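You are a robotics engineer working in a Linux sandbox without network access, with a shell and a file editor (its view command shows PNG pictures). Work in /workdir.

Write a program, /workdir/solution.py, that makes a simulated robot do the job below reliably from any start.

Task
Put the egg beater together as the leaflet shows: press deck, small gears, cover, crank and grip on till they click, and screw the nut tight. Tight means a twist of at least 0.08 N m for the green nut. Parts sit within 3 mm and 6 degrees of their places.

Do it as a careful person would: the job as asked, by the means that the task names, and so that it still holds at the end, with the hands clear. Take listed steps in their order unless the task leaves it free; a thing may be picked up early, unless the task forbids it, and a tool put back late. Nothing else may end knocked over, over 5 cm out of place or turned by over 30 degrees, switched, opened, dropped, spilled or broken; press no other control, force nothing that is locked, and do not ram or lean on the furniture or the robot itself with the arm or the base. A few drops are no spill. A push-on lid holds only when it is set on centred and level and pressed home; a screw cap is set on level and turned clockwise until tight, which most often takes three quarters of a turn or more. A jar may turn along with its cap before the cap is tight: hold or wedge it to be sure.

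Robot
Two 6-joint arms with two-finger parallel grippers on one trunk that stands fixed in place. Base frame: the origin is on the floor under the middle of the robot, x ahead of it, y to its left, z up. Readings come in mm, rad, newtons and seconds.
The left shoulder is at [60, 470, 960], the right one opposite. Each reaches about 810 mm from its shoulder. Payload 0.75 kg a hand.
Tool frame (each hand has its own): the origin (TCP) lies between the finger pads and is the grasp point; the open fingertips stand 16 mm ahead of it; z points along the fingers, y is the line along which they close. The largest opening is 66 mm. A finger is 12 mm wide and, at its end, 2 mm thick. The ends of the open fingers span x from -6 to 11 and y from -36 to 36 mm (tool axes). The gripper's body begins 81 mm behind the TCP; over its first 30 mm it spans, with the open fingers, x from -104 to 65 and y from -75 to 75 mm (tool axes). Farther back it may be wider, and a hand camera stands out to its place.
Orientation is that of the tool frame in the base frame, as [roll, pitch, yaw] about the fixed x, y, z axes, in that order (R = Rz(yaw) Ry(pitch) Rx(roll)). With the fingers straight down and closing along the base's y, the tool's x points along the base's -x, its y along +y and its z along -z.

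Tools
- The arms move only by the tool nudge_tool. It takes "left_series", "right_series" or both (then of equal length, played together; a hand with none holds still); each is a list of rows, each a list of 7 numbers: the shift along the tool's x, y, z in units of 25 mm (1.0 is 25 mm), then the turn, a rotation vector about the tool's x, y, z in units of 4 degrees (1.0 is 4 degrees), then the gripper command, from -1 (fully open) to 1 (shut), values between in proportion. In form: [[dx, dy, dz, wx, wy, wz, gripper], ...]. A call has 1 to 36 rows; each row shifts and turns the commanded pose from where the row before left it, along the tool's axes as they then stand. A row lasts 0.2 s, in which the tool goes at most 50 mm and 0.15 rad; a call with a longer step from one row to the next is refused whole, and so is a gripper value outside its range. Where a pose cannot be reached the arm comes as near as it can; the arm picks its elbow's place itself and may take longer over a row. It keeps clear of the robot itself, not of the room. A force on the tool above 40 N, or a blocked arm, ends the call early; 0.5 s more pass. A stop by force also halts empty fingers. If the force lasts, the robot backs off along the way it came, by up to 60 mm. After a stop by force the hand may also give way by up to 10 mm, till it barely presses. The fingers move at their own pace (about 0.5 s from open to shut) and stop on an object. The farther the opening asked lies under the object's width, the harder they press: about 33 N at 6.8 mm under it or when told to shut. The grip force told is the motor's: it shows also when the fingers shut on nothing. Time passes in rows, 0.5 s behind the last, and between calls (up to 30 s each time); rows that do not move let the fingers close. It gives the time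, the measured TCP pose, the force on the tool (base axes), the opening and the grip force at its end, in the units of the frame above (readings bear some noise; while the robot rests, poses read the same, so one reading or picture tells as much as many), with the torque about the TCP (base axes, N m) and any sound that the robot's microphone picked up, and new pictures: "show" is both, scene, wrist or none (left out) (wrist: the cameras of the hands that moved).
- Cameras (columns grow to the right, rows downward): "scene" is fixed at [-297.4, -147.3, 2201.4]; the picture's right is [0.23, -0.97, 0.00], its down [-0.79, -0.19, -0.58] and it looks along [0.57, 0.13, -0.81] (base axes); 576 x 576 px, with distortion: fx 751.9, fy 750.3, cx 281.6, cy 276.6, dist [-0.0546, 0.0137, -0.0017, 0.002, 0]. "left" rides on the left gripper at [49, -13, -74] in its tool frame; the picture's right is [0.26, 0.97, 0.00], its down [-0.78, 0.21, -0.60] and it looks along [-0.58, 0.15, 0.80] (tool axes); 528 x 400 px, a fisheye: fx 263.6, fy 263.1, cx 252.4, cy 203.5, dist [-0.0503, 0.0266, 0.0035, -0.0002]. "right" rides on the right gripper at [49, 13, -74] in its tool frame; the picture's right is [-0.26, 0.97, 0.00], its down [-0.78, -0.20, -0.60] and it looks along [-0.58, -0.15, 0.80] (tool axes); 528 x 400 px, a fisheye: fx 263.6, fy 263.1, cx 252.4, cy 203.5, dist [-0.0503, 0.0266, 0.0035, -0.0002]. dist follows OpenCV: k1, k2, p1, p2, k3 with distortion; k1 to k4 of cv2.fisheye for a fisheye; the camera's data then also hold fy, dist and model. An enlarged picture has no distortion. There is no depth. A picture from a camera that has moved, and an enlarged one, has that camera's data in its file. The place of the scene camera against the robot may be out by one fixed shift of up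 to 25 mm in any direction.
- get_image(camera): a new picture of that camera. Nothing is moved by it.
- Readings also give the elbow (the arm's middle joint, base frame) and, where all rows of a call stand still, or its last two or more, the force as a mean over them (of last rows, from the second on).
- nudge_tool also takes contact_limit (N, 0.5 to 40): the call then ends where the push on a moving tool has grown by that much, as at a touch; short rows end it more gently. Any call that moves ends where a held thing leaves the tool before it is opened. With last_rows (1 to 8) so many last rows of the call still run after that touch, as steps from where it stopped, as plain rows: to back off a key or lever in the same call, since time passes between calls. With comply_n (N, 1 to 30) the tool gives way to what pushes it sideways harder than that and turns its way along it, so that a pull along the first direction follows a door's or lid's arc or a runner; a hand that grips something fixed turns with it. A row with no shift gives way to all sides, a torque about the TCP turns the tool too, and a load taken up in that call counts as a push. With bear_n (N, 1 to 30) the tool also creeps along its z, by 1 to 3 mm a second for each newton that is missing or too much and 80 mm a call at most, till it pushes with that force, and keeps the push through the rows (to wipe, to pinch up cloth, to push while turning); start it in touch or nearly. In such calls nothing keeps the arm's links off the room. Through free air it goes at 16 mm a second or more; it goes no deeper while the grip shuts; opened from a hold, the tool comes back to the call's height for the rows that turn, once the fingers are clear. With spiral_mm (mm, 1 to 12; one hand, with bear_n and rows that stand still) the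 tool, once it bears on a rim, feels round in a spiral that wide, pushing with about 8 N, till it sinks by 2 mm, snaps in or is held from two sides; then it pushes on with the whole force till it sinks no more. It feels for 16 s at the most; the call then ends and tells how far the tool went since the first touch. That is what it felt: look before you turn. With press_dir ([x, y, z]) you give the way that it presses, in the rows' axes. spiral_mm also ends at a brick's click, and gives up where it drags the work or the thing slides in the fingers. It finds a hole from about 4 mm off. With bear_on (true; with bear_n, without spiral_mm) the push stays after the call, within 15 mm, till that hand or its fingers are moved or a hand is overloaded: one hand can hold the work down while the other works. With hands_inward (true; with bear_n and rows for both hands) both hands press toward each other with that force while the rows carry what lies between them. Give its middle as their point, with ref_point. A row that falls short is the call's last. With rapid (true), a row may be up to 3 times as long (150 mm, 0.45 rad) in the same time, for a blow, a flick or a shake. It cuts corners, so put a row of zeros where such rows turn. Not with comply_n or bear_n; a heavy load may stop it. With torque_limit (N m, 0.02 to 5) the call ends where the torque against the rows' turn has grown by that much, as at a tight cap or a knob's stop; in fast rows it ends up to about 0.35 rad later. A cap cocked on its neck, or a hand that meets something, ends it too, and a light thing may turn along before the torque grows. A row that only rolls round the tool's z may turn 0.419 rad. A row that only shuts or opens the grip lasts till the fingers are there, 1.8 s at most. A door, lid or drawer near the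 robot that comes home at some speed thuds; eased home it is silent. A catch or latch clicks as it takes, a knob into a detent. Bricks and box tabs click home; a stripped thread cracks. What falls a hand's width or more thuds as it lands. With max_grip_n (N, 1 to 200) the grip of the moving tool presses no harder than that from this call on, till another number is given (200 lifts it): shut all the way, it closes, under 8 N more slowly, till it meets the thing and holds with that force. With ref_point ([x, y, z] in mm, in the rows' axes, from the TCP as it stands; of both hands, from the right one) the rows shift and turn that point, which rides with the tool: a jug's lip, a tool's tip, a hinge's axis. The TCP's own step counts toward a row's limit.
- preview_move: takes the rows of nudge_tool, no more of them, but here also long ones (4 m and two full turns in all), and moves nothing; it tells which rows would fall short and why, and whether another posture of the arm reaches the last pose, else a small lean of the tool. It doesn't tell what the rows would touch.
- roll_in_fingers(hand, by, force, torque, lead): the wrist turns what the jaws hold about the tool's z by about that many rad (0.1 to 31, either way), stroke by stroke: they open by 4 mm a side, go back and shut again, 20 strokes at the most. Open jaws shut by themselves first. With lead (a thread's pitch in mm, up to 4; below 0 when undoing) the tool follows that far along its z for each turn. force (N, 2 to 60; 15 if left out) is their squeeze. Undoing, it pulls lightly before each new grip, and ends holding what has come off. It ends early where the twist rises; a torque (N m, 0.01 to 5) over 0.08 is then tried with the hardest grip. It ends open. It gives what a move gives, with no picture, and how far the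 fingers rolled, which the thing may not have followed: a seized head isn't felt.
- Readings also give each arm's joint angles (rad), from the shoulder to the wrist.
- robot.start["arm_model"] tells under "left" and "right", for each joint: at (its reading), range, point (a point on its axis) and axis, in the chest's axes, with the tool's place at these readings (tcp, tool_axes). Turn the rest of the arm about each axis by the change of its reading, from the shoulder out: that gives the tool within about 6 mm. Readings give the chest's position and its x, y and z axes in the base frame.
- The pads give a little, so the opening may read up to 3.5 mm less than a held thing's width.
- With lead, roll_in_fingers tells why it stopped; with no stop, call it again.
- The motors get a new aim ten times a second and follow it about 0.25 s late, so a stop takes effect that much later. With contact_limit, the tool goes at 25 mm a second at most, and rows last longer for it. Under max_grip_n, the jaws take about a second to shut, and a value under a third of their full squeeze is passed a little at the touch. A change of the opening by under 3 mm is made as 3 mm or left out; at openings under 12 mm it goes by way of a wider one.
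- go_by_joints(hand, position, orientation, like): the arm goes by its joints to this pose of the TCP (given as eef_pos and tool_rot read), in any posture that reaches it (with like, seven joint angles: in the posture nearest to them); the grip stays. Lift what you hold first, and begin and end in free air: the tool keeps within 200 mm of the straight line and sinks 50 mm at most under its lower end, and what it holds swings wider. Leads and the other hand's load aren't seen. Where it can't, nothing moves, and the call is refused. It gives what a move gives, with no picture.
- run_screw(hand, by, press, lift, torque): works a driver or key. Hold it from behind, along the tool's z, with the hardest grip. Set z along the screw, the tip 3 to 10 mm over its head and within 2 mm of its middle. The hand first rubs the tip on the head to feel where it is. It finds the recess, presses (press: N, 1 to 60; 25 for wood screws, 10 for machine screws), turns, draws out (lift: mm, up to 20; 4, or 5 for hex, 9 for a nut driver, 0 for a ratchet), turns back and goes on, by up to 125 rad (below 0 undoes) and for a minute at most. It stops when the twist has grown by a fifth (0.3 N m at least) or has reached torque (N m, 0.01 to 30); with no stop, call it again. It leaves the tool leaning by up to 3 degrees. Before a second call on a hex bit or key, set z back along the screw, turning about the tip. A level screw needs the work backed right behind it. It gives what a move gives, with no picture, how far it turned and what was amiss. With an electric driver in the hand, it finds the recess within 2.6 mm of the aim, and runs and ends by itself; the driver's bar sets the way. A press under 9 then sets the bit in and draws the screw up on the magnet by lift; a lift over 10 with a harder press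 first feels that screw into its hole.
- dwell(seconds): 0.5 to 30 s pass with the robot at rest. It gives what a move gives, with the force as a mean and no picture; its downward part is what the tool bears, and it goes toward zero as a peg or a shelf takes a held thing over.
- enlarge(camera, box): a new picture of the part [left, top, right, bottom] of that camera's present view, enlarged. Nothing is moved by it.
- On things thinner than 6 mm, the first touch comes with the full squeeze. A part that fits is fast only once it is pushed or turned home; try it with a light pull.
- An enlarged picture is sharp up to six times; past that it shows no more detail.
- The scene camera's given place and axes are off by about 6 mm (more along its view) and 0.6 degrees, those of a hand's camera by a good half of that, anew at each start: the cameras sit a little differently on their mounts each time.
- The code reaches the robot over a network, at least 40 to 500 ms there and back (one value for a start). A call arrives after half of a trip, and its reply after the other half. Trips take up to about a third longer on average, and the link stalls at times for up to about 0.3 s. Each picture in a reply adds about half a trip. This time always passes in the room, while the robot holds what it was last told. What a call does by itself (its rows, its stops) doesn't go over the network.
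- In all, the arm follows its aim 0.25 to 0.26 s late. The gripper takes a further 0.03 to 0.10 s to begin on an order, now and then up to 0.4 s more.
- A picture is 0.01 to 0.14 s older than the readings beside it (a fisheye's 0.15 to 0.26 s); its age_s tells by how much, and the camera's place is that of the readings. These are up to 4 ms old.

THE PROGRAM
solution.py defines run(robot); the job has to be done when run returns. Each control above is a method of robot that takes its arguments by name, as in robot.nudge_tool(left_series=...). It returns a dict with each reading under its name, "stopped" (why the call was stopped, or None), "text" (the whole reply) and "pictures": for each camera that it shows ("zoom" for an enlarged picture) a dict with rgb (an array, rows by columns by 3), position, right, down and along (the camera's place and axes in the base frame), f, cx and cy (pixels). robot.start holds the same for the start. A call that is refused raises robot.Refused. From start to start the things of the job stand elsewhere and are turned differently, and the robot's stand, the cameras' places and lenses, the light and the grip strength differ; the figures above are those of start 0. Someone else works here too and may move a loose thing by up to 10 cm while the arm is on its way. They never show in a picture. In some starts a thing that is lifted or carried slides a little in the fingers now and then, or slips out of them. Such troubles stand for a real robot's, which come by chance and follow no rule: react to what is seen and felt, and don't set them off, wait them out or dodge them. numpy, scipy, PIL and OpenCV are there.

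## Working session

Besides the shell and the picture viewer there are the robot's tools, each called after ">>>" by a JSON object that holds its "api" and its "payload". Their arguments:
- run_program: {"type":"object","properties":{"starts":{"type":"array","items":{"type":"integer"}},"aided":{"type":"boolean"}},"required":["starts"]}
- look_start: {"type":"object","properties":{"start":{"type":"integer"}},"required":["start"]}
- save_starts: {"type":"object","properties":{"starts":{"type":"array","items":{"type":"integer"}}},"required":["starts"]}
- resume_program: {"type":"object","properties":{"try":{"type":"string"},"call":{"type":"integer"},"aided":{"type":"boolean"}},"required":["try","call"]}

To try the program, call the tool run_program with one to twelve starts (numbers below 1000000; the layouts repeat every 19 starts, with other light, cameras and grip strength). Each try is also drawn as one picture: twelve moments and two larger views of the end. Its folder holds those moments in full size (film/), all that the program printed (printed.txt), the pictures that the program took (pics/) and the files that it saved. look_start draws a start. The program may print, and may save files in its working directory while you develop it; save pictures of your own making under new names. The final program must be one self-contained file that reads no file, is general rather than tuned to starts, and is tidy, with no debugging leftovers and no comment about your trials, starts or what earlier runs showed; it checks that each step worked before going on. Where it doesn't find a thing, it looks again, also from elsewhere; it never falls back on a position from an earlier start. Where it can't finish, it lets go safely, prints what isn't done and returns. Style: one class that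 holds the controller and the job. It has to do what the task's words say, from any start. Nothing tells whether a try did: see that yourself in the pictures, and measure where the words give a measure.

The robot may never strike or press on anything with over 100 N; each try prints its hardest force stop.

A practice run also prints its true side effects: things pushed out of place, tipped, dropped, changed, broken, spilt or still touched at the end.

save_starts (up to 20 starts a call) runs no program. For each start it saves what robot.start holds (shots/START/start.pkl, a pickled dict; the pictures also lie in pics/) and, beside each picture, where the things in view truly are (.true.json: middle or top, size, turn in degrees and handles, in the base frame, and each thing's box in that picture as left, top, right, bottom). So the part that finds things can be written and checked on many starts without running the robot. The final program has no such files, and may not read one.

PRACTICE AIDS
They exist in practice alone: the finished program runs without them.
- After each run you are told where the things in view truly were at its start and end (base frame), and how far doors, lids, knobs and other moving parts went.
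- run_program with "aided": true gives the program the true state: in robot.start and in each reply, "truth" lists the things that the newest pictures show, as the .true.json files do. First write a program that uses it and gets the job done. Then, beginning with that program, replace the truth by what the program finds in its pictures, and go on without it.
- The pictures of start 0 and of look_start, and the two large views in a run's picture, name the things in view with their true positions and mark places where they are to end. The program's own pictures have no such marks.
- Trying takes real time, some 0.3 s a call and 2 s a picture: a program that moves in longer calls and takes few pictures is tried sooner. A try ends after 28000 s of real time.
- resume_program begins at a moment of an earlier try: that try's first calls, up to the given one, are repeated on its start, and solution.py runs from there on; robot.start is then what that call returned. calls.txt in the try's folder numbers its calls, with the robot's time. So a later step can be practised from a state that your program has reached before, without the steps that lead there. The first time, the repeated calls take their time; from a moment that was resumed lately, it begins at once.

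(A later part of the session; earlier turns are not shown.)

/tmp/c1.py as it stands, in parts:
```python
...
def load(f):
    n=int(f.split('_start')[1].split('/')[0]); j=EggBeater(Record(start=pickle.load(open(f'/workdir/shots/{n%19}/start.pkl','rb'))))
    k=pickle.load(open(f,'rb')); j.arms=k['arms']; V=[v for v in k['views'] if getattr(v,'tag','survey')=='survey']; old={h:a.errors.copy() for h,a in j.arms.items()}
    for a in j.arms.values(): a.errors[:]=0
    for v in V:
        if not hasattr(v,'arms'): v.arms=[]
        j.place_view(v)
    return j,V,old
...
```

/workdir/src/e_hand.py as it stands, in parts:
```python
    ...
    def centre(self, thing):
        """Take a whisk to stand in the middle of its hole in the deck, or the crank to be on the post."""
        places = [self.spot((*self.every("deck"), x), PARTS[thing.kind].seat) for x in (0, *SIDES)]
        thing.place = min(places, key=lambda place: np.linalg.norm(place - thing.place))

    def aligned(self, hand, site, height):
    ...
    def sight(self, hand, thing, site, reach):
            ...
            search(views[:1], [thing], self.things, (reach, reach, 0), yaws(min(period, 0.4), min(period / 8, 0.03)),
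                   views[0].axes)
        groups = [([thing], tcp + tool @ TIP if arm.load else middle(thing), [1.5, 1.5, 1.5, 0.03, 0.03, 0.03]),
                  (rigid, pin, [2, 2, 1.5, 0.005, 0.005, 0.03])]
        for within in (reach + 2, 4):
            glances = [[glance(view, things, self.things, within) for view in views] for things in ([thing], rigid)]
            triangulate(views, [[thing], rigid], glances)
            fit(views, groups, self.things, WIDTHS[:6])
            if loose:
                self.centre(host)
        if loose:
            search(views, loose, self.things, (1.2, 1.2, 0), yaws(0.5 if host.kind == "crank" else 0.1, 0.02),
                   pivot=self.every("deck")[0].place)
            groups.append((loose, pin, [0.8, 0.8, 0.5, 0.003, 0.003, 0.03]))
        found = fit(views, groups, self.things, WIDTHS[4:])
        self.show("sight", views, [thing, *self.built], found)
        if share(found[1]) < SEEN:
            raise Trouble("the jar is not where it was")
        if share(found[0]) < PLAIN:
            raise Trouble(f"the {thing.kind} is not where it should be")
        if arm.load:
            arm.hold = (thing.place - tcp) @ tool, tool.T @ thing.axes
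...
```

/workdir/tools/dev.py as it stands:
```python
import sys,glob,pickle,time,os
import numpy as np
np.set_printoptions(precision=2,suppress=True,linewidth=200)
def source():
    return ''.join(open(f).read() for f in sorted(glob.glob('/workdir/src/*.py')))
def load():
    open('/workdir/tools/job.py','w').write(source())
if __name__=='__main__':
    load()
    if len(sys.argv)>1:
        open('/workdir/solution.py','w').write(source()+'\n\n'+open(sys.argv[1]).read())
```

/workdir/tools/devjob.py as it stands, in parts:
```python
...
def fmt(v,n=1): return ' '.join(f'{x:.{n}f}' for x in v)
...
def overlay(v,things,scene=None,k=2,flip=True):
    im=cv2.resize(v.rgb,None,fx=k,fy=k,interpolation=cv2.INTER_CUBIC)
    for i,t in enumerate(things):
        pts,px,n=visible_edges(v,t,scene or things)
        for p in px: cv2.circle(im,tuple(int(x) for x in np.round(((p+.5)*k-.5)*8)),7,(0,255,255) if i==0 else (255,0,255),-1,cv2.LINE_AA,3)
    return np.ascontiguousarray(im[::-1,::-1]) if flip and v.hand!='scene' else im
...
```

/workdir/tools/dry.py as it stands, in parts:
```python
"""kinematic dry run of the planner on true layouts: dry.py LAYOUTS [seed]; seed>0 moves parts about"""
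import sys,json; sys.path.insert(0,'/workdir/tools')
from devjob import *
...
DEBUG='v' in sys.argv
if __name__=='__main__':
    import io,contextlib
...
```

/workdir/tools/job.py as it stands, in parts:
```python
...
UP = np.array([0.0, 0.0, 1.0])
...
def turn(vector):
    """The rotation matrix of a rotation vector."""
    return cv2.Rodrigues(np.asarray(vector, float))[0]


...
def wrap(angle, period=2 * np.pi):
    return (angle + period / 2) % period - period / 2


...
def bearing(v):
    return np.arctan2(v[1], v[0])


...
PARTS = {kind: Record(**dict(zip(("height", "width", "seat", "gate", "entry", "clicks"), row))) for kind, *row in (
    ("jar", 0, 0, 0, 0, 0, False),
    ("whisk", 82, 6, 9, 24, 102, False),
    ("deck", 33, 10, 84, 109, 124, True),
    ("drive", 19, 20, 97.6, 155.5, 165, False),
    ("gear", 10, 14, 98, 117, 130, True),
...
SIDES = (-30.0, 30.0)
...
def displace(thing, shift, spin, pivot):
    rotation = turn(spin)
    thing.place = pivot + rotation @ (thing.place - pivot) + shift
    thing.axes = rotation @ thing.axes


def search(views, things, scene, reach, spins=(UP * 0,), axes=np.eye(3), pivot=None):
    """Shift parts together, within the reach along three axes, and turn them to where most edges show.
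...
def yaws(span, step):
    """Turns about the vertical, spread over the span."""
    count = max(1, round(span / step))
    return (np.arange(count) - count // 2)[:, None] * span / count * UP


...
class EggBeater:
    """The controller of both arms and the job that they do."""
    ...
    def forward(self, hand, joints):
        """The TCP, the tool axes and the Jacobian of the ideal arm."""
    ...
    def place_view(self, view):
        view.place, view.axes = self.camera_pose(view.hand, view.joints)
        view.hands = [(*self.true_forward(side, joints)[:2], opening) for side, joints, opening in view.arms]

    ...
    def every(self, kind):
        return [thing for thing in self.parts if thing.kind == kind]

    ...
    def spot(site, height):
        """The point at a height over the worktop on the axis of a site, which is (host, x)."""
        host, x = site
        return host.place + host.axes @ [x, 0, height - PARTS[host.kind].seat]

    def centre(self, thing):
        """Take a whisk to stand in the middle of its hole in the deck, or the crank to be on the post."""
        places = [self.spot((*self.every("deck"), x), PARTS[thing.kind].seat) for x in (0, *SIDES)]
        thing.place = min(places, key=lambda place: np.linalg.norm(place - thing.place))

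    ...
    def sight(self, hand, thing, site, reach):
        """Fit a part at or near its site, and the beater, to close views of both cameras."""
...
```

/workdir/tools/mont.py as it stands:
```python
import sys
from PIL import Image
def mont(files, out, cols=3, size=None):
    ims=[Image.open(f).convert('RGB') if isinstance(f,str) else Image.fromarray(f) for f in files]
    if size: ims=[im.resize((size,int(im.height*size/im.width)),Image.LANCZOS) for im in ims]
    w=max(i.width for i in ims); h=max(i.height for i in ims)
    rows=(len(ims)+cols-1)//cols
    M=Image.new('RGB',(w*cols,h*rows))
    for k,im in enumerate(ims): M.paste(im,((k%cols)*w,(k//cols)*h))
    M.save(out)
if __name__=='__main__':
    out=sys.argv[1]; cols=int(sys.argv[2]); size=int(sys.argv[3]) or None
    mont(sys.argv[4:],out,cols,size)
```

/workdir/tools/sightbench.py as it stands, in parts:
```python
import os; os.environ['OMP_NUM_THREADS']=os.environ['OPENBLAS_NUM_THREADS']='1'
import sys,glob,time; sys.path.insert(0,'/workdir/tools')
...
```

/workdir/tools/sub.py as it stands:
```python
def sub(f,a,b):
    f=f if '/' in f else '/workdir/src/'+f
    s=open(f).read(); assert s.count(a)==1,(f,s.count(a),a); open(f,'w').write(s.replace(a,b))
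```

```bash
cd /workdir; ls runs/02[0-3]*/s*_sight_gear.pkl | wc -l; cat > /tmp/g1.py <<'E'
import os; os.environ['OMP_NUM_THREADS']=os.environ['OPENBLAS_NUM_THREADS']='1'
import sys,glob,time; sys.path.insert(0,'/workdir/tools')
from devjob import *
cv2.setNumThreads(1)
def case(f,seed,grads,yaw):
    k=pickle.load(open(f,'rb')); j=EggBeater.__new__(EggBeater)
    j.arms,j.things,j.built=k['arms'],k['things'],k['built']; thing=k['shown'][0]; V=k['views']; hand=V[0].hand
    j.parts=j.things
    if j.arms[hand].load is None: return None
    for v,g in zip(V,grads): v.gradients=g
    get=lambda kind:[t for t in j.built if t.kind==kind]
    site=min([(w,0) for w in get('whisk')],key=lambda s:np.linalg.norm(j.spot(s,0)[:2]-thing.place[:2]))
    rel=lambda:thing.place-j.spot(site,PARTS[thing.kind].gate)
    ref=rel(); rng=np.random.default_rng(seed); deck=get('deck')[0]
    for t in get('whisk')+get('gear'): j.centre(t)
    for v in V: j.place_view(v)
    d=rng.uniform(-1,1,3)*[2,2,1]; w=yaw*DEG*UP; p=j.built[0].place.copy()
    for t in j.built: displace(t,d,w,p)
    it=iter(V); j.zoom=lambda *a:next(it); out=[]
    j.show=lambda tag,views,things,found: out.append(found)
    try: j.sight(hand,thing,site,5); ok=True
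    except Trouble: ok=False
    return ok,rel()-ref,out[-1],wrap(bearing(deck.axes[:,0]),np.pi)/DEG
def many(a):
    n,f=a; grads=[{},{}]; R=[case(f,n*10+s,grads,y) for s,y in enumerate((-6,0,6))]
    if R[0] is None: return 0,None
    E=np.array([r[1] for r in R]); dev=np.linalg.norm((E-np.median(E,0))[:,:2],axis=1)
    return sum(dev>0.8),f"{f[14:-4].replace('_sight_gear','')} dev {fmt(dev)} ok {''.join('01'[r[0]] for r in R)} med-ref {fmt(np.median(E,0))} yaw {fmt([r[3] for r in R],0)}"
if __name__=='__main__':
    from multiprocessing import Pool
    t0=time.time(); F=sorted(glob.glob('/workdir/runs/02[23]*/s*_sight_gear.pkl')); F=[f for f in F if not('start21' in f and 41<int(f.split('/s')[-1][:3])<57)]; R=Pool(2).map(many,list(enumerate(F)),1)
    print('\n'.join(r[1] for r in R if r[1])); print(sum(r[0] for r in R),'bad of',3*sum(r[1] is not None for r in R),'time',round(time.time()-t0))
E
python3 /tmp/g1.py
```

```text
102
022_start15/s033 dev 0.0 0.0 7.1 ok 111 med-ref -0.0 -0.0 0.0 yaw -84 -82 -74
022_start15/s034 dev 0.0 0.0 7.1 ok 111 med-ref -0.0 -0.0 0.1 yaw -84 -83 -76
022_start15/s037 dev 3.5 0.0 3.6 ok 111 med-ref -0.0 0.0 -0.2 yaw 89 -83 -77
022_start15/s038 dev 0.0 0.0 0.0 ok 111 med-ref -0.0 0.0 0.0 yaw -85 -83 -83
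022_start8/s032 dev 0.0 0.1 0.0 ok 111 med-ref -0.6 -0.7 0.3 yaw -84 -84 -79
022_start8/s033 dev 0.0 0.0 0.0 ok 111 med-ref 0.0 -0.0 -0.0 yaw -84 -84 -81
022_start8/s036 dev 1.2 0.0 0.0 ok 111 med-ref -0.0 -0.0 -0.3 yaw -89 -85 -83
022_start8/s037 dev 3.4 0.0 0.0 ok 111 med-ref -0.0 -0.0 0.0 yaw 88 -86 -83
023_start21/s032 dev 1.6 1.1 3.2 ok 111 med-ref -0.0 1.1 0.2 yaw 73 79 86
023_start21/s033 dev 0.0 0.0 0.0 ok 111 med-ref -0.0 -0.0 -0.0 yaw 78 78 79
023_start21/s036 dev 8.4 0.0 0.0 ok 111 med-ref 5.2 -0.1 -0.8 yaw 69 79 79
023_start21/s037 dev 8.2 0.0 0.0 ok 111 med-ref 5.1 -0.1 -0.1 yaw 69 79 79
023_start21/s038 dev 7.0 1.1 0.0 ok 111 med-ref 4.3 0.6 -0.2 yaw 69 79 79
023_start21/s039 dev 7.6 0.0 0.0 ok 111 med-ref 2.8 -2.0 0.2 yaw 69 79 79
023_start21/s040 dev 0.0 0.0 0.0 ok 111 med-ref 0.9 -0.6 -0.2 yaw 79 79 79
023_start21/s041 dev 6.2 1.1 0.0 ok 111 med-ref 1.3 -0.8 -0.6 yaw 69 79 79
023_start21/s057 dev 3.1 0.0 0.0 ok 111 med-ref 0.8 -0.9 0.4 yaw 74 79 79
023_start21/s060 dev 6.3 0.0 0.0 ok 111 med-ref 3.7 -0.7 -0.2 yaw 79 79 79
023_start21/s061 dev 0.0 2.4 0.0 ok 111 med-ref -0.0 0.0 -0.0 yaw 79 79 79
023_start23/s032 dev 3.6 0.0 0.0 ok 111 med-ref -0.0 0.0 -0.0 yaw -2 6 12
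023_start23/s033 dev 6.1 0.0 0.0 ok 111 med-ref -0.0 0.0 0.0 yaw -1 6 12
023_start23/s036 dev 2.8 0.0 0.0 ok 111 med-ref -0.0 -0.0 0.0 yaw -3 6 6
023_start23/s037 dev 2.4 0.0 0.0 ok 111 med-ref -0.0 -0.0 0.1 yaw -1 6 6
023_start25/s034 dev 0.0 0.0 0.0 ok 111 med-ref 0.0 0.0 -0.0 yaw -86 -83 -83
023_start25/s035 dev 0.0 0.0 0.0 ok 111 med-ref 0.0 -0.0 -0.0 yaw -88 -83 -80
023_start25/s038 dev 6.1 0.0 0.0 ok 111 med-ref -0.0 -0.0 0.0 yaw 89 -83 -83
023_start25/s039 dev 0.0 0.0 0.0 ok 111 med-ref 0.0 -0.0 -0.0 yaw -83 -82 -82
023_start29/s032 dev 0.0 0.0 1.0 ok 111 med-ref -0.0 0.0 -0.1 yaw -85 -78 -73
023_start29/s033 dev 1.2 0.8 1.2 ok 111 med-ref -0.0 0.8 0.1 yaw -86 -78 -73
023_start29/s036 dev 0.0 0.0 1.6 ok 111 med-ref -0.0 -0.0 0.0 yaw -79 -79 -71
023_start29/s037 dev 0.0 0.0 0.0 ok 111 med-ref -0.0 -0.0 0.0 yaw -80 -79 -79
29 bad of 93 time 106
```

```bash
cd /workdir; export OMP_NUM_THREADS=1; python3 - <<'E'
import sys; sys.path.insert(0,'tools')
from sub import sub
sub('e_hand.py','''            if loose:
                self.centre(host)
        if loose:
''','''            if loose:
                self.centre(host)
            if host.kind == "whisk":
                search(views, self.built, self.things, (0.4, 0.4, 0), yaws(0.5, 0.02), pivot=self.every("deck")[0].place)
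        if loose:
''')
E
python3 tools/dev.py; python3 /tmp/g1.py
```

```text
022_start15/s033 dev 0.0 0.0 0.0 ok 111 med-ref -0.0 -0.0 0.0 yaw -84 -84 -84
022_start15/s034 dev 0.0 0.0 0.0 ok 111 med-ref 0.0 -0.0 0.0 yaw -84 -84 -84
022_start15/s037 dev 0.0 0.0 0.0 ok 111 med-ref -0.0 0.0 -0.2 yaw -82 -82 -82
022_start15/s038 dev 0.0 0.0 0.0 ok 111 med-ref -0.0 0.0 -0.0 yaw -83 -83 -83
022_start8/s032 dev 1.0 0.1 0.0 ok 111 med-ref -0.6 -0.7 0.3 yaw -84 -84 -84
022_start8/s033 dev 0.0 0.0 0.0 ok 111 med-ref 0.0 -0.0 -0.0 yaw -84 -84 -84
022_start8/s036 dev 0.0 0.0 0.0 ok 111 med-ref -0.0 -0.0 -0.4 yaw -83 -85 -83
022_start8/s037 dev 0.0 0.0 0.0 ok 111 med-ref -0.0 0.0 -0.0 yaw -84 -83 -83
023_start21/s032 dev 0.0 0.0 0.0 ok 111 med-ref 0.0 -0.0 -0.0 yaw 79 79 79
023_start21/s033 dev 0.0 0.0 0.0 ok 111 med-ref -0.0 -0.0 -0.0 yaw 79 79 79
023_start21/s036 dev 0.0 0.0 0.0 ok 111 med-ref 5.2 -0.1 -0.8 yaw 79 79 79
023_start21/s037 dev 0.0 0.0 0.0 ok 111 med-ref 5.1 -0.1 -0.1 yaw 79 79 79
023_start21/s038 dev 0.0 1.1 0.0 ok 111 med-ref 4.3 0.6 -0.7 yaw 79 79 79
023_start21/s039 dev 5.1 0.0 0.0 ok 111 med-ref 2.8 -2.0 0.2 yaw 79 79 79
023_start21/s040 dev 0.0 0.0 0.0 ok 111 med-ref 0.9 -0.6 -0.2 yaw 79 79 79
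023_start21/s041 dev 1.2 1.1 0.0 ok 111 med-ref 1.3 -0.8 -0.6 yaw 79 79 79
023_start21/s057 dev 2.5 0.1 0.0 ok 111 med-ref 0.8 -0.9 0.8 yaw 79 79 79
023_start21/s060 dev 6.2 0.1 0.1 ok 111 med-ref 3.7 -0.6 -0.2 yaw 79 79 79
023_start21/s061 dev 0.0 0.0 1.3 ok 111 med-ref -0.1 0.0 0.0 yaw 79 79 79
023_start23/s032 dev 0.0 0.0 0.0 ok 111 med-ref -0.0 0.0 -0.0 yaw 7 6 6
023_start23/s033 dev 0.0 0.0 0.0 ok 111 med-ref -0.0 0.0 0.0 yaw 8 8 7
023_start23/s036 dev 0.0 0.0 0.0 ok 111 med-ref -0.0 -0.0 -0.1 yaw 6 6 6
023_start23/s037 dev 0.0 0.0 0.0 ok 111 med-ref -0.0 -0.0 -0.0 yaw 6 6 6
023_start25/s034 dev 0.0 0.0 0.0 ok 111 med-ref 0.0 0.0 -0.0 yaw -83 -83 -83
023_start25/s035 dev 0.0 0.0 0.0 ok 111 med-ref 0.0 -0.0 -0.0 yaw -83 -83 -83
023_start25/s038 dev 0.0 0.0 0.0 ok 111 med-ref -0.0 -0.0 -0.0 yaw -83 -81 -83
023_start25/s039 dev 0.0 0.0 0.0 ok 111 med-ref 0.0 -0.0 -0.0 yaw -81 -81 -81
023_start29/s032 dev 0.0 0.0 0.0 ok 111 med-ref 0.0 0.0 -0.0 yaw -78 -80 -80
023_start29/s033 dev 0.0 0.0 0.0 ok 111 med-ref 0.0 -0.0 -0.0 yaw -78 -78 -78
023_start29/s036 dev 0.0 0.0 0.0 ok 111 med-ref -0.0 -0.0 0.0 yaw -79 -79 -79
023_start29/s037 dev 0.0 0.0 0.0 ok 111 med-ref 0.0 -0.0 -0.0 yaw -79 -79 -79
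8 bad of 93 time 226
```

```bash
cd /workdir; export OMP_NUM_THREADS=1; cat > /tmp/g2.py <<'E'
import sys; sys.path.insert(0,'/workdir/tools'); sys.path.insert(0,'/tmp')
from devjob import *
import g1
ims=[]
orig=EggBeater.sight
def sight(j,hand,thing,site,reach):
    V=[]; z=j.zoom
    j.zoom=lambda *a:(V.append(z()),V[-1])[1]
    try: orig(j,hand,thing,site,reach)
    finally: ims.extend(overlay(v,[thing,*j.built],j.things,k=1.5) for v in V); print(fmt(thing.place-j.spot(site,117)))
EggBeater.sight=sight
import glob
F=sorted(glob.glob('/workdir/runs/02[23]*/s*_sight_gear.pkl')); F=[f for f in F if not('start21' in f and 41<int(f.split('/s')[-1][:3])<57)]
for name,s,y in (('s039',0,-6),('s039',1,0),('s060',0,-6),('s060',1,0)):
    n=[i for i,f in enumerate(F) if 'start21/'+name in f][0]
    g1.case(F[n],n*10+s,[{},{}],y)
ims=[cv2.resize(i,(325,325),interpolation=cv2.INTER_AREA) if k%2==0 else cv2.resize(i[60:460,100:500],(325,325),interpolation=cv2.INTER_AREA) for k,i in enumerate(ims)]
cv2.imwrite('/workdir/v/a.jpg',np.vstack([np.hstack(ims[0::2]),np.hstack(ims[1::2])])[...,::-1])
E
python3 /tmp/g2.py
```

```text
0.5 -0.0 5.2
5.6 -0.0 5.1
0.3 -8.0 15.5
6.4 -9.5 15.7
```

View /workdir/v/a.jpg

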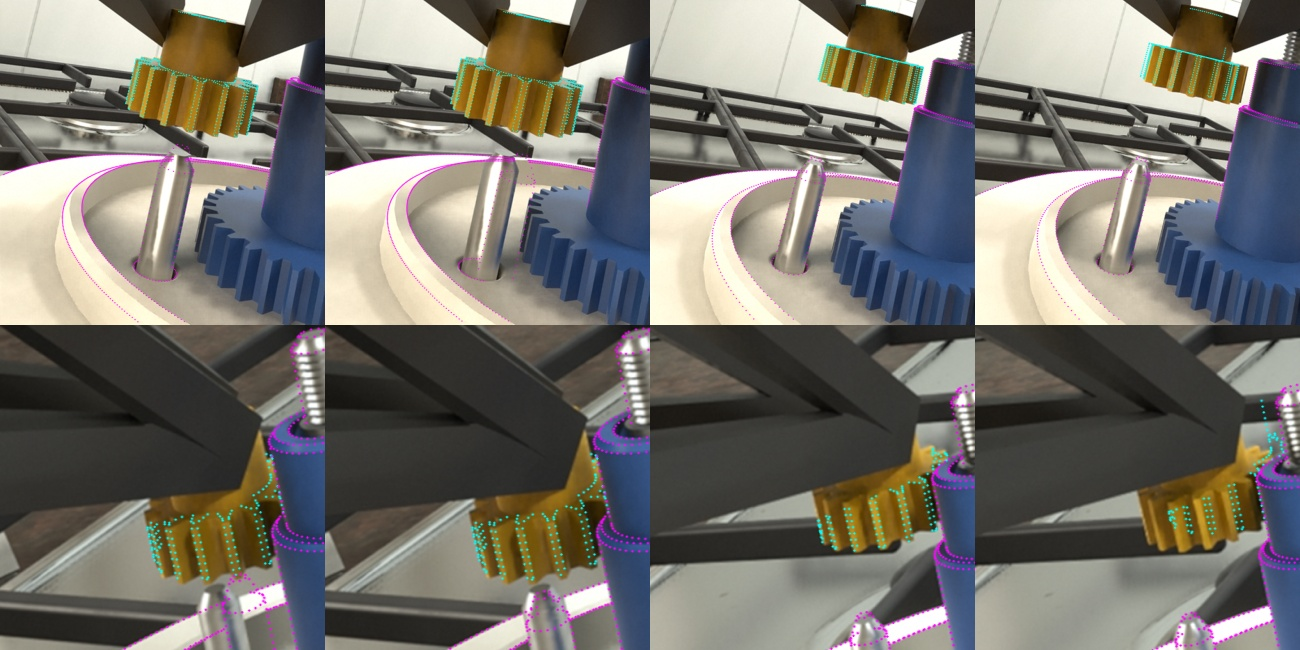

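```bash
cd /workdir; export OMP_NUM_THREADS=1; cat > /tmp/g3.py <<'E'
import sys; sys.path.insert(0,'/workdir/tools')
from devjob import *
for run in sorted(glob.glob('/workdir/runs/023*')):
  print(run)
  F=sorted(glob.glob(run+'/s*_sight_*.pkl'))
  for f in F[::4]:
    k=pickle.load(open(f,'rb')); print('  ',f.split('/')[-1][:-4],' | '.join(t.kind[:3]+' '+fmt(t.axes[:2,2]/DEG) for t in k['built'][:4]))
E
python3 /tmp/g3.py
```

```text
/workdir/runs/023_start21
   s016_sight_whisk jar -0.5 -0.3
   s021_sight_whisk jar -0.8 0.3 | whi -0.3 0.7
   s026_sight_deck jar -0.6 -0.8 | whi -0.0 -0.4 | whi 0.2 -0.9
   s032_sight_gear jar -1.0 -1.0 | whi -0.2 -0.6 | whi -0.2 -1.1 | dec -0.4 -0.2
   s037_sight_gear jar -0.8 -0.6 | whi -0.2 -0.4 | whi -0.2 -1.1 | dec -0.2 0.2
   s041_sight_gear jar -0.8 -0.1 | whi -0.2 0.1 | whi -0.2 -0.9 | dec -0.2 0.7
   s045_sight_gear jar -0.9 -0.3 | whi -0.3 -0.0 | whi -0.1 -0.7 | dec -0.3 0.5
   s051_sight_gear jar -1.1 -0.2 | whi -0.5 0.0 | whi -0.0 -0.6 | dec -0.5 0.6
   s055_sight_gear jar -1.1 -0.2 | whi -0.5 0.0 | whi -0.0 -0.5 | dec -0.4 0.6
   s061_sight_gear jar -1.2 -0.2 | whi -0.6 -0.0 | whi 0.0 -0.4 | dec -0.6 0.5
   s066_sight_cover jar -0.8 -0.7 | whi -0.2 -0.5 | whi 0.4 -0.9 | dec -0.2 0.0
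   s072_sight_grip jar -1.2 -1.5 | whi -0.6 -1.2 | whi 0.1 -1.6 | dec -0.5 -0.7
   s078_sight_nut jar -0.1 -1.4 | whi 0.5 -1.2 | whi 1.1 -1.5 | dec 0.5 -0.6
/workdir/runs/023_start23
   s016_sight_whisk jar 0.1 -0.7
   s021_sight_whisk jar -0.7 0.2 | whi -0.9 -0.2
   s026_sight_deck jar -0.8 -0.4 | whi -1.0 -0.9 | whi -0.2 -0.8
   s032_sight_gear jar -0.9 -0.2 | whi -1.2 -1.0 | whi -0.3 -0.5 | dec -0.1 0.3
   s037_sight_gear jar -1.2 -0.6 | whi -1.4 -1.5 | whi -0.4 -0.4 | dec -0.4 -0.1
   s042_sight_cover jar -0.8 -0.4 | whi -0.9 -1.3 | whi 0.0 -0.3 | dec 0.0 0.0
   s049_sight_grip jar -1.0 -0.5 | whi -1.1 -1.4 | whi -0.1 -0.3 | dec -0.1 -0.0
   s054_sight_nut jar -0.6 -0.8 | whi -0.7 -1.7 | whi 0.2 -0.6 | dec 0.2 -0.3
/workdir/runs/023_start25
   s016_sight_whisk jar -0.3 -0.0
   s021_sight_whisk jar -0.6 0.5 | whi 0.5 0.8
   s026_sight_deck jar -0.8 -0.4 | whi 0.3 -0.1 | whi 0.1 -0.5
   s031_sight_drive jar -0.9 -0.4 | whi 0.3 -0.2 | whi 0.1 -0.6 | dec -0.0 -0.1
   s036_sight_gear jar -1.0 -0.4 | whi 0.0 -0.3 | whi -0.1 -0.6 | dec -0.2 -0.1
   s042_sight_cover jar -1.1 -0.4 | whi -0.1 -0.3 | whi 0.1 -0.4 | dec -0.3 -0.1
   s047_sight_crank jar -0.9 -1.1 | whi 0.1 -1.0 | whi 0.2 -1.1 | dec -0.1 -0.8
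   s053_sight_grip jar -0.9 -0.8 | whi 0.2 -0.7 | whi 0.3 -0.7 | dec -0.1 -0.4
   s058_sight_nut jar -0.8 -0.5 | whi 0.2 -0.3 | whi 0.4 -0.4 | dec -0.0 -0.1
/workdir/runs/023_start29
   s016_sight_whisk jar 0.2 -0.5
   s021_sight_whisk jar -0.7 -0.6 | whi -0.2 0.1
   s026_sight_deck jar -0.5 -0.7 | whi -0.0 -0.1 | whi 0.4 -0.7
   s032_sight_gear jar -0.9 -0.7 | whi -0.1 -0.3 | whi -0.0 -0.7 | dec -0.4 -0.0
   s037_sight_gear jar -0.5 -1.0 | whi -0.0 -0.6 | whi 0.3 -0.8 | dec 0.0 -0.3
   s042_sight_cover jar -0.6 -1.2 | whi -0.1 -0.8 | whi 0.2 -1.0 | dec -0.1 -0.5
   s048_sight_grip jar -0.7 -1.5 | whi -0.2 -1.1 | whi 0.0 -1.3 | dec -0.2 -0.8
   s053_sight_nut jar -0.7 -1.3 | whi -0.2 -0.9 | whi 0.1 -1.1 | dec -0.2 -0.6
```

```bash
cd /workdir; export OMP_NUM_THREADS=1; python3 - <<'E'
import sys; sys.path.insert(0,'tools')
from sub import sub
sub('e_hand.py','''        places = [self.spot((*self.every("deck"), x), PARTS[thing.kind].seat) for x in (0, *SIDES)]
        thing.place = min(places, key=lambda place: np.linalg.norm(place - thing.place))
''','''        (deck,) = self.every("deck")
        places = [self.spot((deck, x), PARTS[thing.kind].seat) for x in (0, *SIDES)]
        thing.place = min(places, key=lambda place: np.linalg.norm(place - thing.place))
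        thing.axes = deck.axes @ turn(bearing(thing.axes[:, 0] @ deck.axes) * UP)
''')
sub('e_hand.py','''            if loose:
                self.centre(host)
            if host.kind == "whisk":
                search(views, self.built, self.things, (0.4, 0.4, 0), yaws(0.5, 0.02), pivot=self.every("deck")[0].place)
        if loose:
''','''            if loose:
                self.centre(host)
        search(views, [thing], self.things, (1.5, 1.5, reach + 2), axes=views[0].axes)
        if host.kind == "whisk":
            search(views, self.built, self.things, (0.4, 0.4, 0), yaws(0.5, 0.02), pivot=self.every("deck")[0].place)
        if loose:
''')
E
python3 tools/dev.py; python3 /tmp/g1.py | awk '{print}' | grep -vE 'dev 0\.[0-3] 0\.[0-3] 0\.[0-3] ok 111 med-ref -?0\.[0-3] -?0\.[0-3]'
```

```text
022_start8/s032 dev 0.0 0.0 0.0 ok 111 med-ref -1.1 -1.7 0.7 yaw -85 -84 -85
022_start8/s033 dev 0.0 0.0 0.0 ok 111 med-ref -0.5 -0.9 0.0 yaw -84 -84 -84
023_start21/s033 dev 0.0 0.0 0.0 ok 111 med-ref 0.4 -1.0 -0.5 yaw 80 80 80
023_start21/s036 dev 0.0 0.0 0.0 ok 111 med-ref 3.0 -2.2 -0.7 yaw 79 79 79
023_start21/s037 dev 0.0 0.0 0.0 ok 111 med-ref 2.9 -2.2 -0.7 yaw 79 79 79
023_start21/s038 dev 0.0 0.0 0.0 ok 111 med-ref 3.0 -2.2 -0.2 yaw 79 79 79
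023_start21/s039 dev 0.0 0.0 0.0 ok 111 med-ref 0.5 -4.3 -0.3 yaw 79 79 79
023_start21/s040 dev 0.0 0.0 0.6 ok 111 med-ref 3.4 -2.2 -0.4 yaw 79 79 79
023_start21/s041 dev 0.0 0.0 0.0 ok 111 med-ref 0.8 -4.3 -0.6 yaw 79 79 79
023_start21/s057 dev 0.0 0.0 0.0 ok 111 med-ref 3.0 -5.3 0.6 yaw 79 79 79
023_start21/s060 dev 2.7 0.0 0.0 ok 111 med-ref 0.2 -0.2 -0.2 yaw 79 79 79
023_start21/s061 dev 0.0 0.0 0.0 ok 111 med-ref 1.4 -0.9 -0.3 yaw 79 79 79
023_start23/s032 dev 0.0 0.0 0.0 ok 111 med-ref -2.7 -2.5 0.2 yaw 6 6 6
1 bad of 93 time 230
```

```bash
cd /workdir; export OMP_NUM_THREADS=1; sed -i "s#for name,s,y in .*#for name,s,y in (('21/s037',1,0),('21/s039',1,0),('21/s057',1,0),('23/s032',1,0)):#; s#'start21/'+name#'start'+name#; s#i\[60:460,100:500\]#i[100:600,150:650]#" /tmp/g2.py; python3 /tmp/g2.py
```

```text
2.4 -2.3 2.8
3.4 -2.3 4.6
1.5 -0.9 4.0
-2.9 -5.9 4.8
```

View /workdir/v/a.jpg

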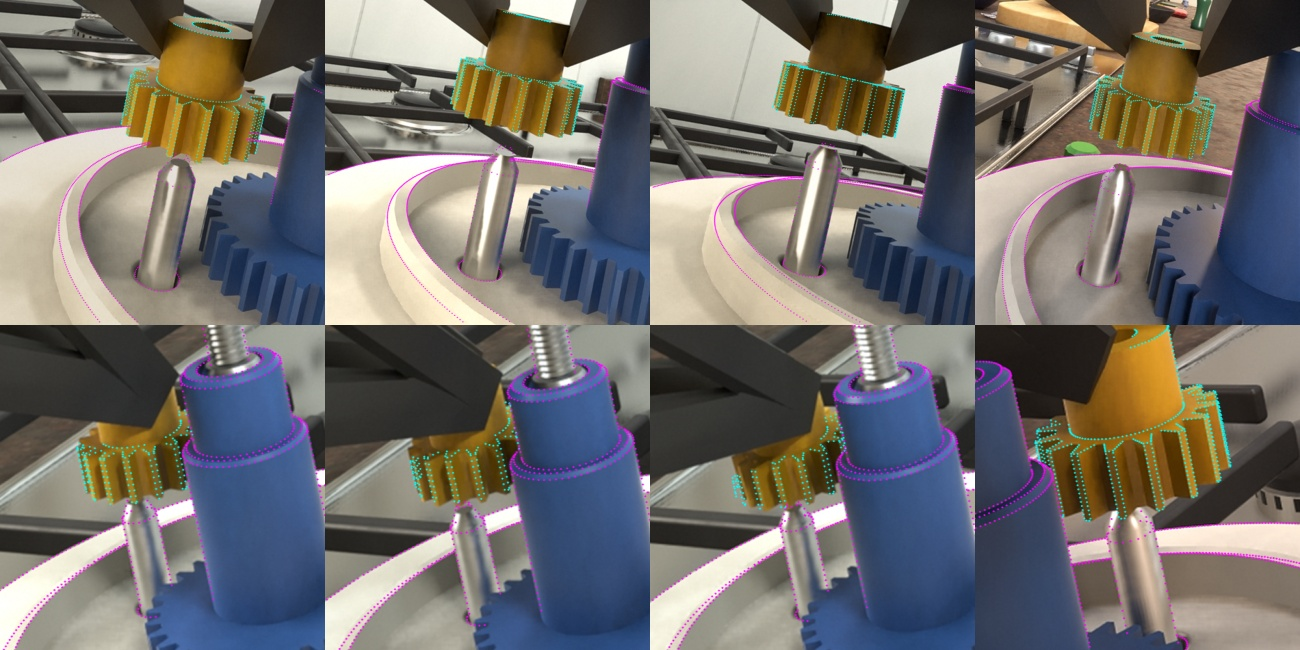

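```bash
cd /workdir; export OMP_NUM_THREADS=1; cat > /tmp/t2.py <<'E'
import sys,pickle; sys.path.insert(0,'/workdir/tools')
from devjob import *
np.set_printoptions(precision=2,suppress=True,linewidth=200)
for n,lo,H in ((21,775,'left'),(23,603,'left'),(25,589,'right'),(29,513,'left')):
    k=pickle.load(open(f'/workdir/runs/023_start{n}/kept.pkl','rb')); j=EggBeater.__new__(EggBeater); j.arms=k['arms']
    T=[];D=[];L=[]
    for c,h,q,cmd,w in k['log']:
        if h==H and c>lo:
            J=j.forward(h,q)[2]; T.append(J[:3].T@w[:3]/1000+J[3:].T@w[3:]); D.append(q-cmd); L.append(J[2])
    T=np.array(T);D=np.array(D);L=np.array(L)
    out=[]
    for i in range(6):
        A=np.c_[T[:,i],np.ones(len(T)),L[:,i]]; x=np.linalg.lstsq(A,D[:,i],rcond=None)[0]
        out.append(f'K {1/x[0]:.0f} sdT {T[:,i].std():.2f} res {np.std(A@x-D[:,i])/DEG:.2f}')
    print(n,' | '.join(out))
E
python3 /tmp/t2.py
```

```text
21 K 209 sdT 2.12 res 0.29 | K 183 sdT 4.10 res 0.84 | K 334 sdT 3.05 res 0.42 | K 66 sdT 1.62 res 0.32 | K 814 sdT 1.53 res 0.50 | K 20 sdT 0.09 res 0.38
23 K 192 sdT 1.26 res 0.24 | K 179 sdT 3.86 res 0.95 | K 368 sdT 3.03 res 0.47 | K 65 sdT 1.09 res 0.29 | K -1851 sdT 1.47 res 0.61 | K 17 sdT 0.07 res 0.40
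25 K 256 sdT 1.30 res 0.26 | K 165 sdT 3.87 res 0.99 | K 355 sdT 3.04 res 0.54 | K 64 sdT 1.18 res 0.30 | K -10189 sdT 1.64 res 0.52 | K 14 sdT 0.09 res 0.40
29 K 204 sdT 1.56 res 0.24 | K 194 sdT 3.92 res 0.97 | K 325 sdT 3.17 res 0.46 | K 67 sdT 1.07 res 0.29 | K 1634 sdT 1.50 res 0.61 | K 15 sdT 0.08 res 0.35
```

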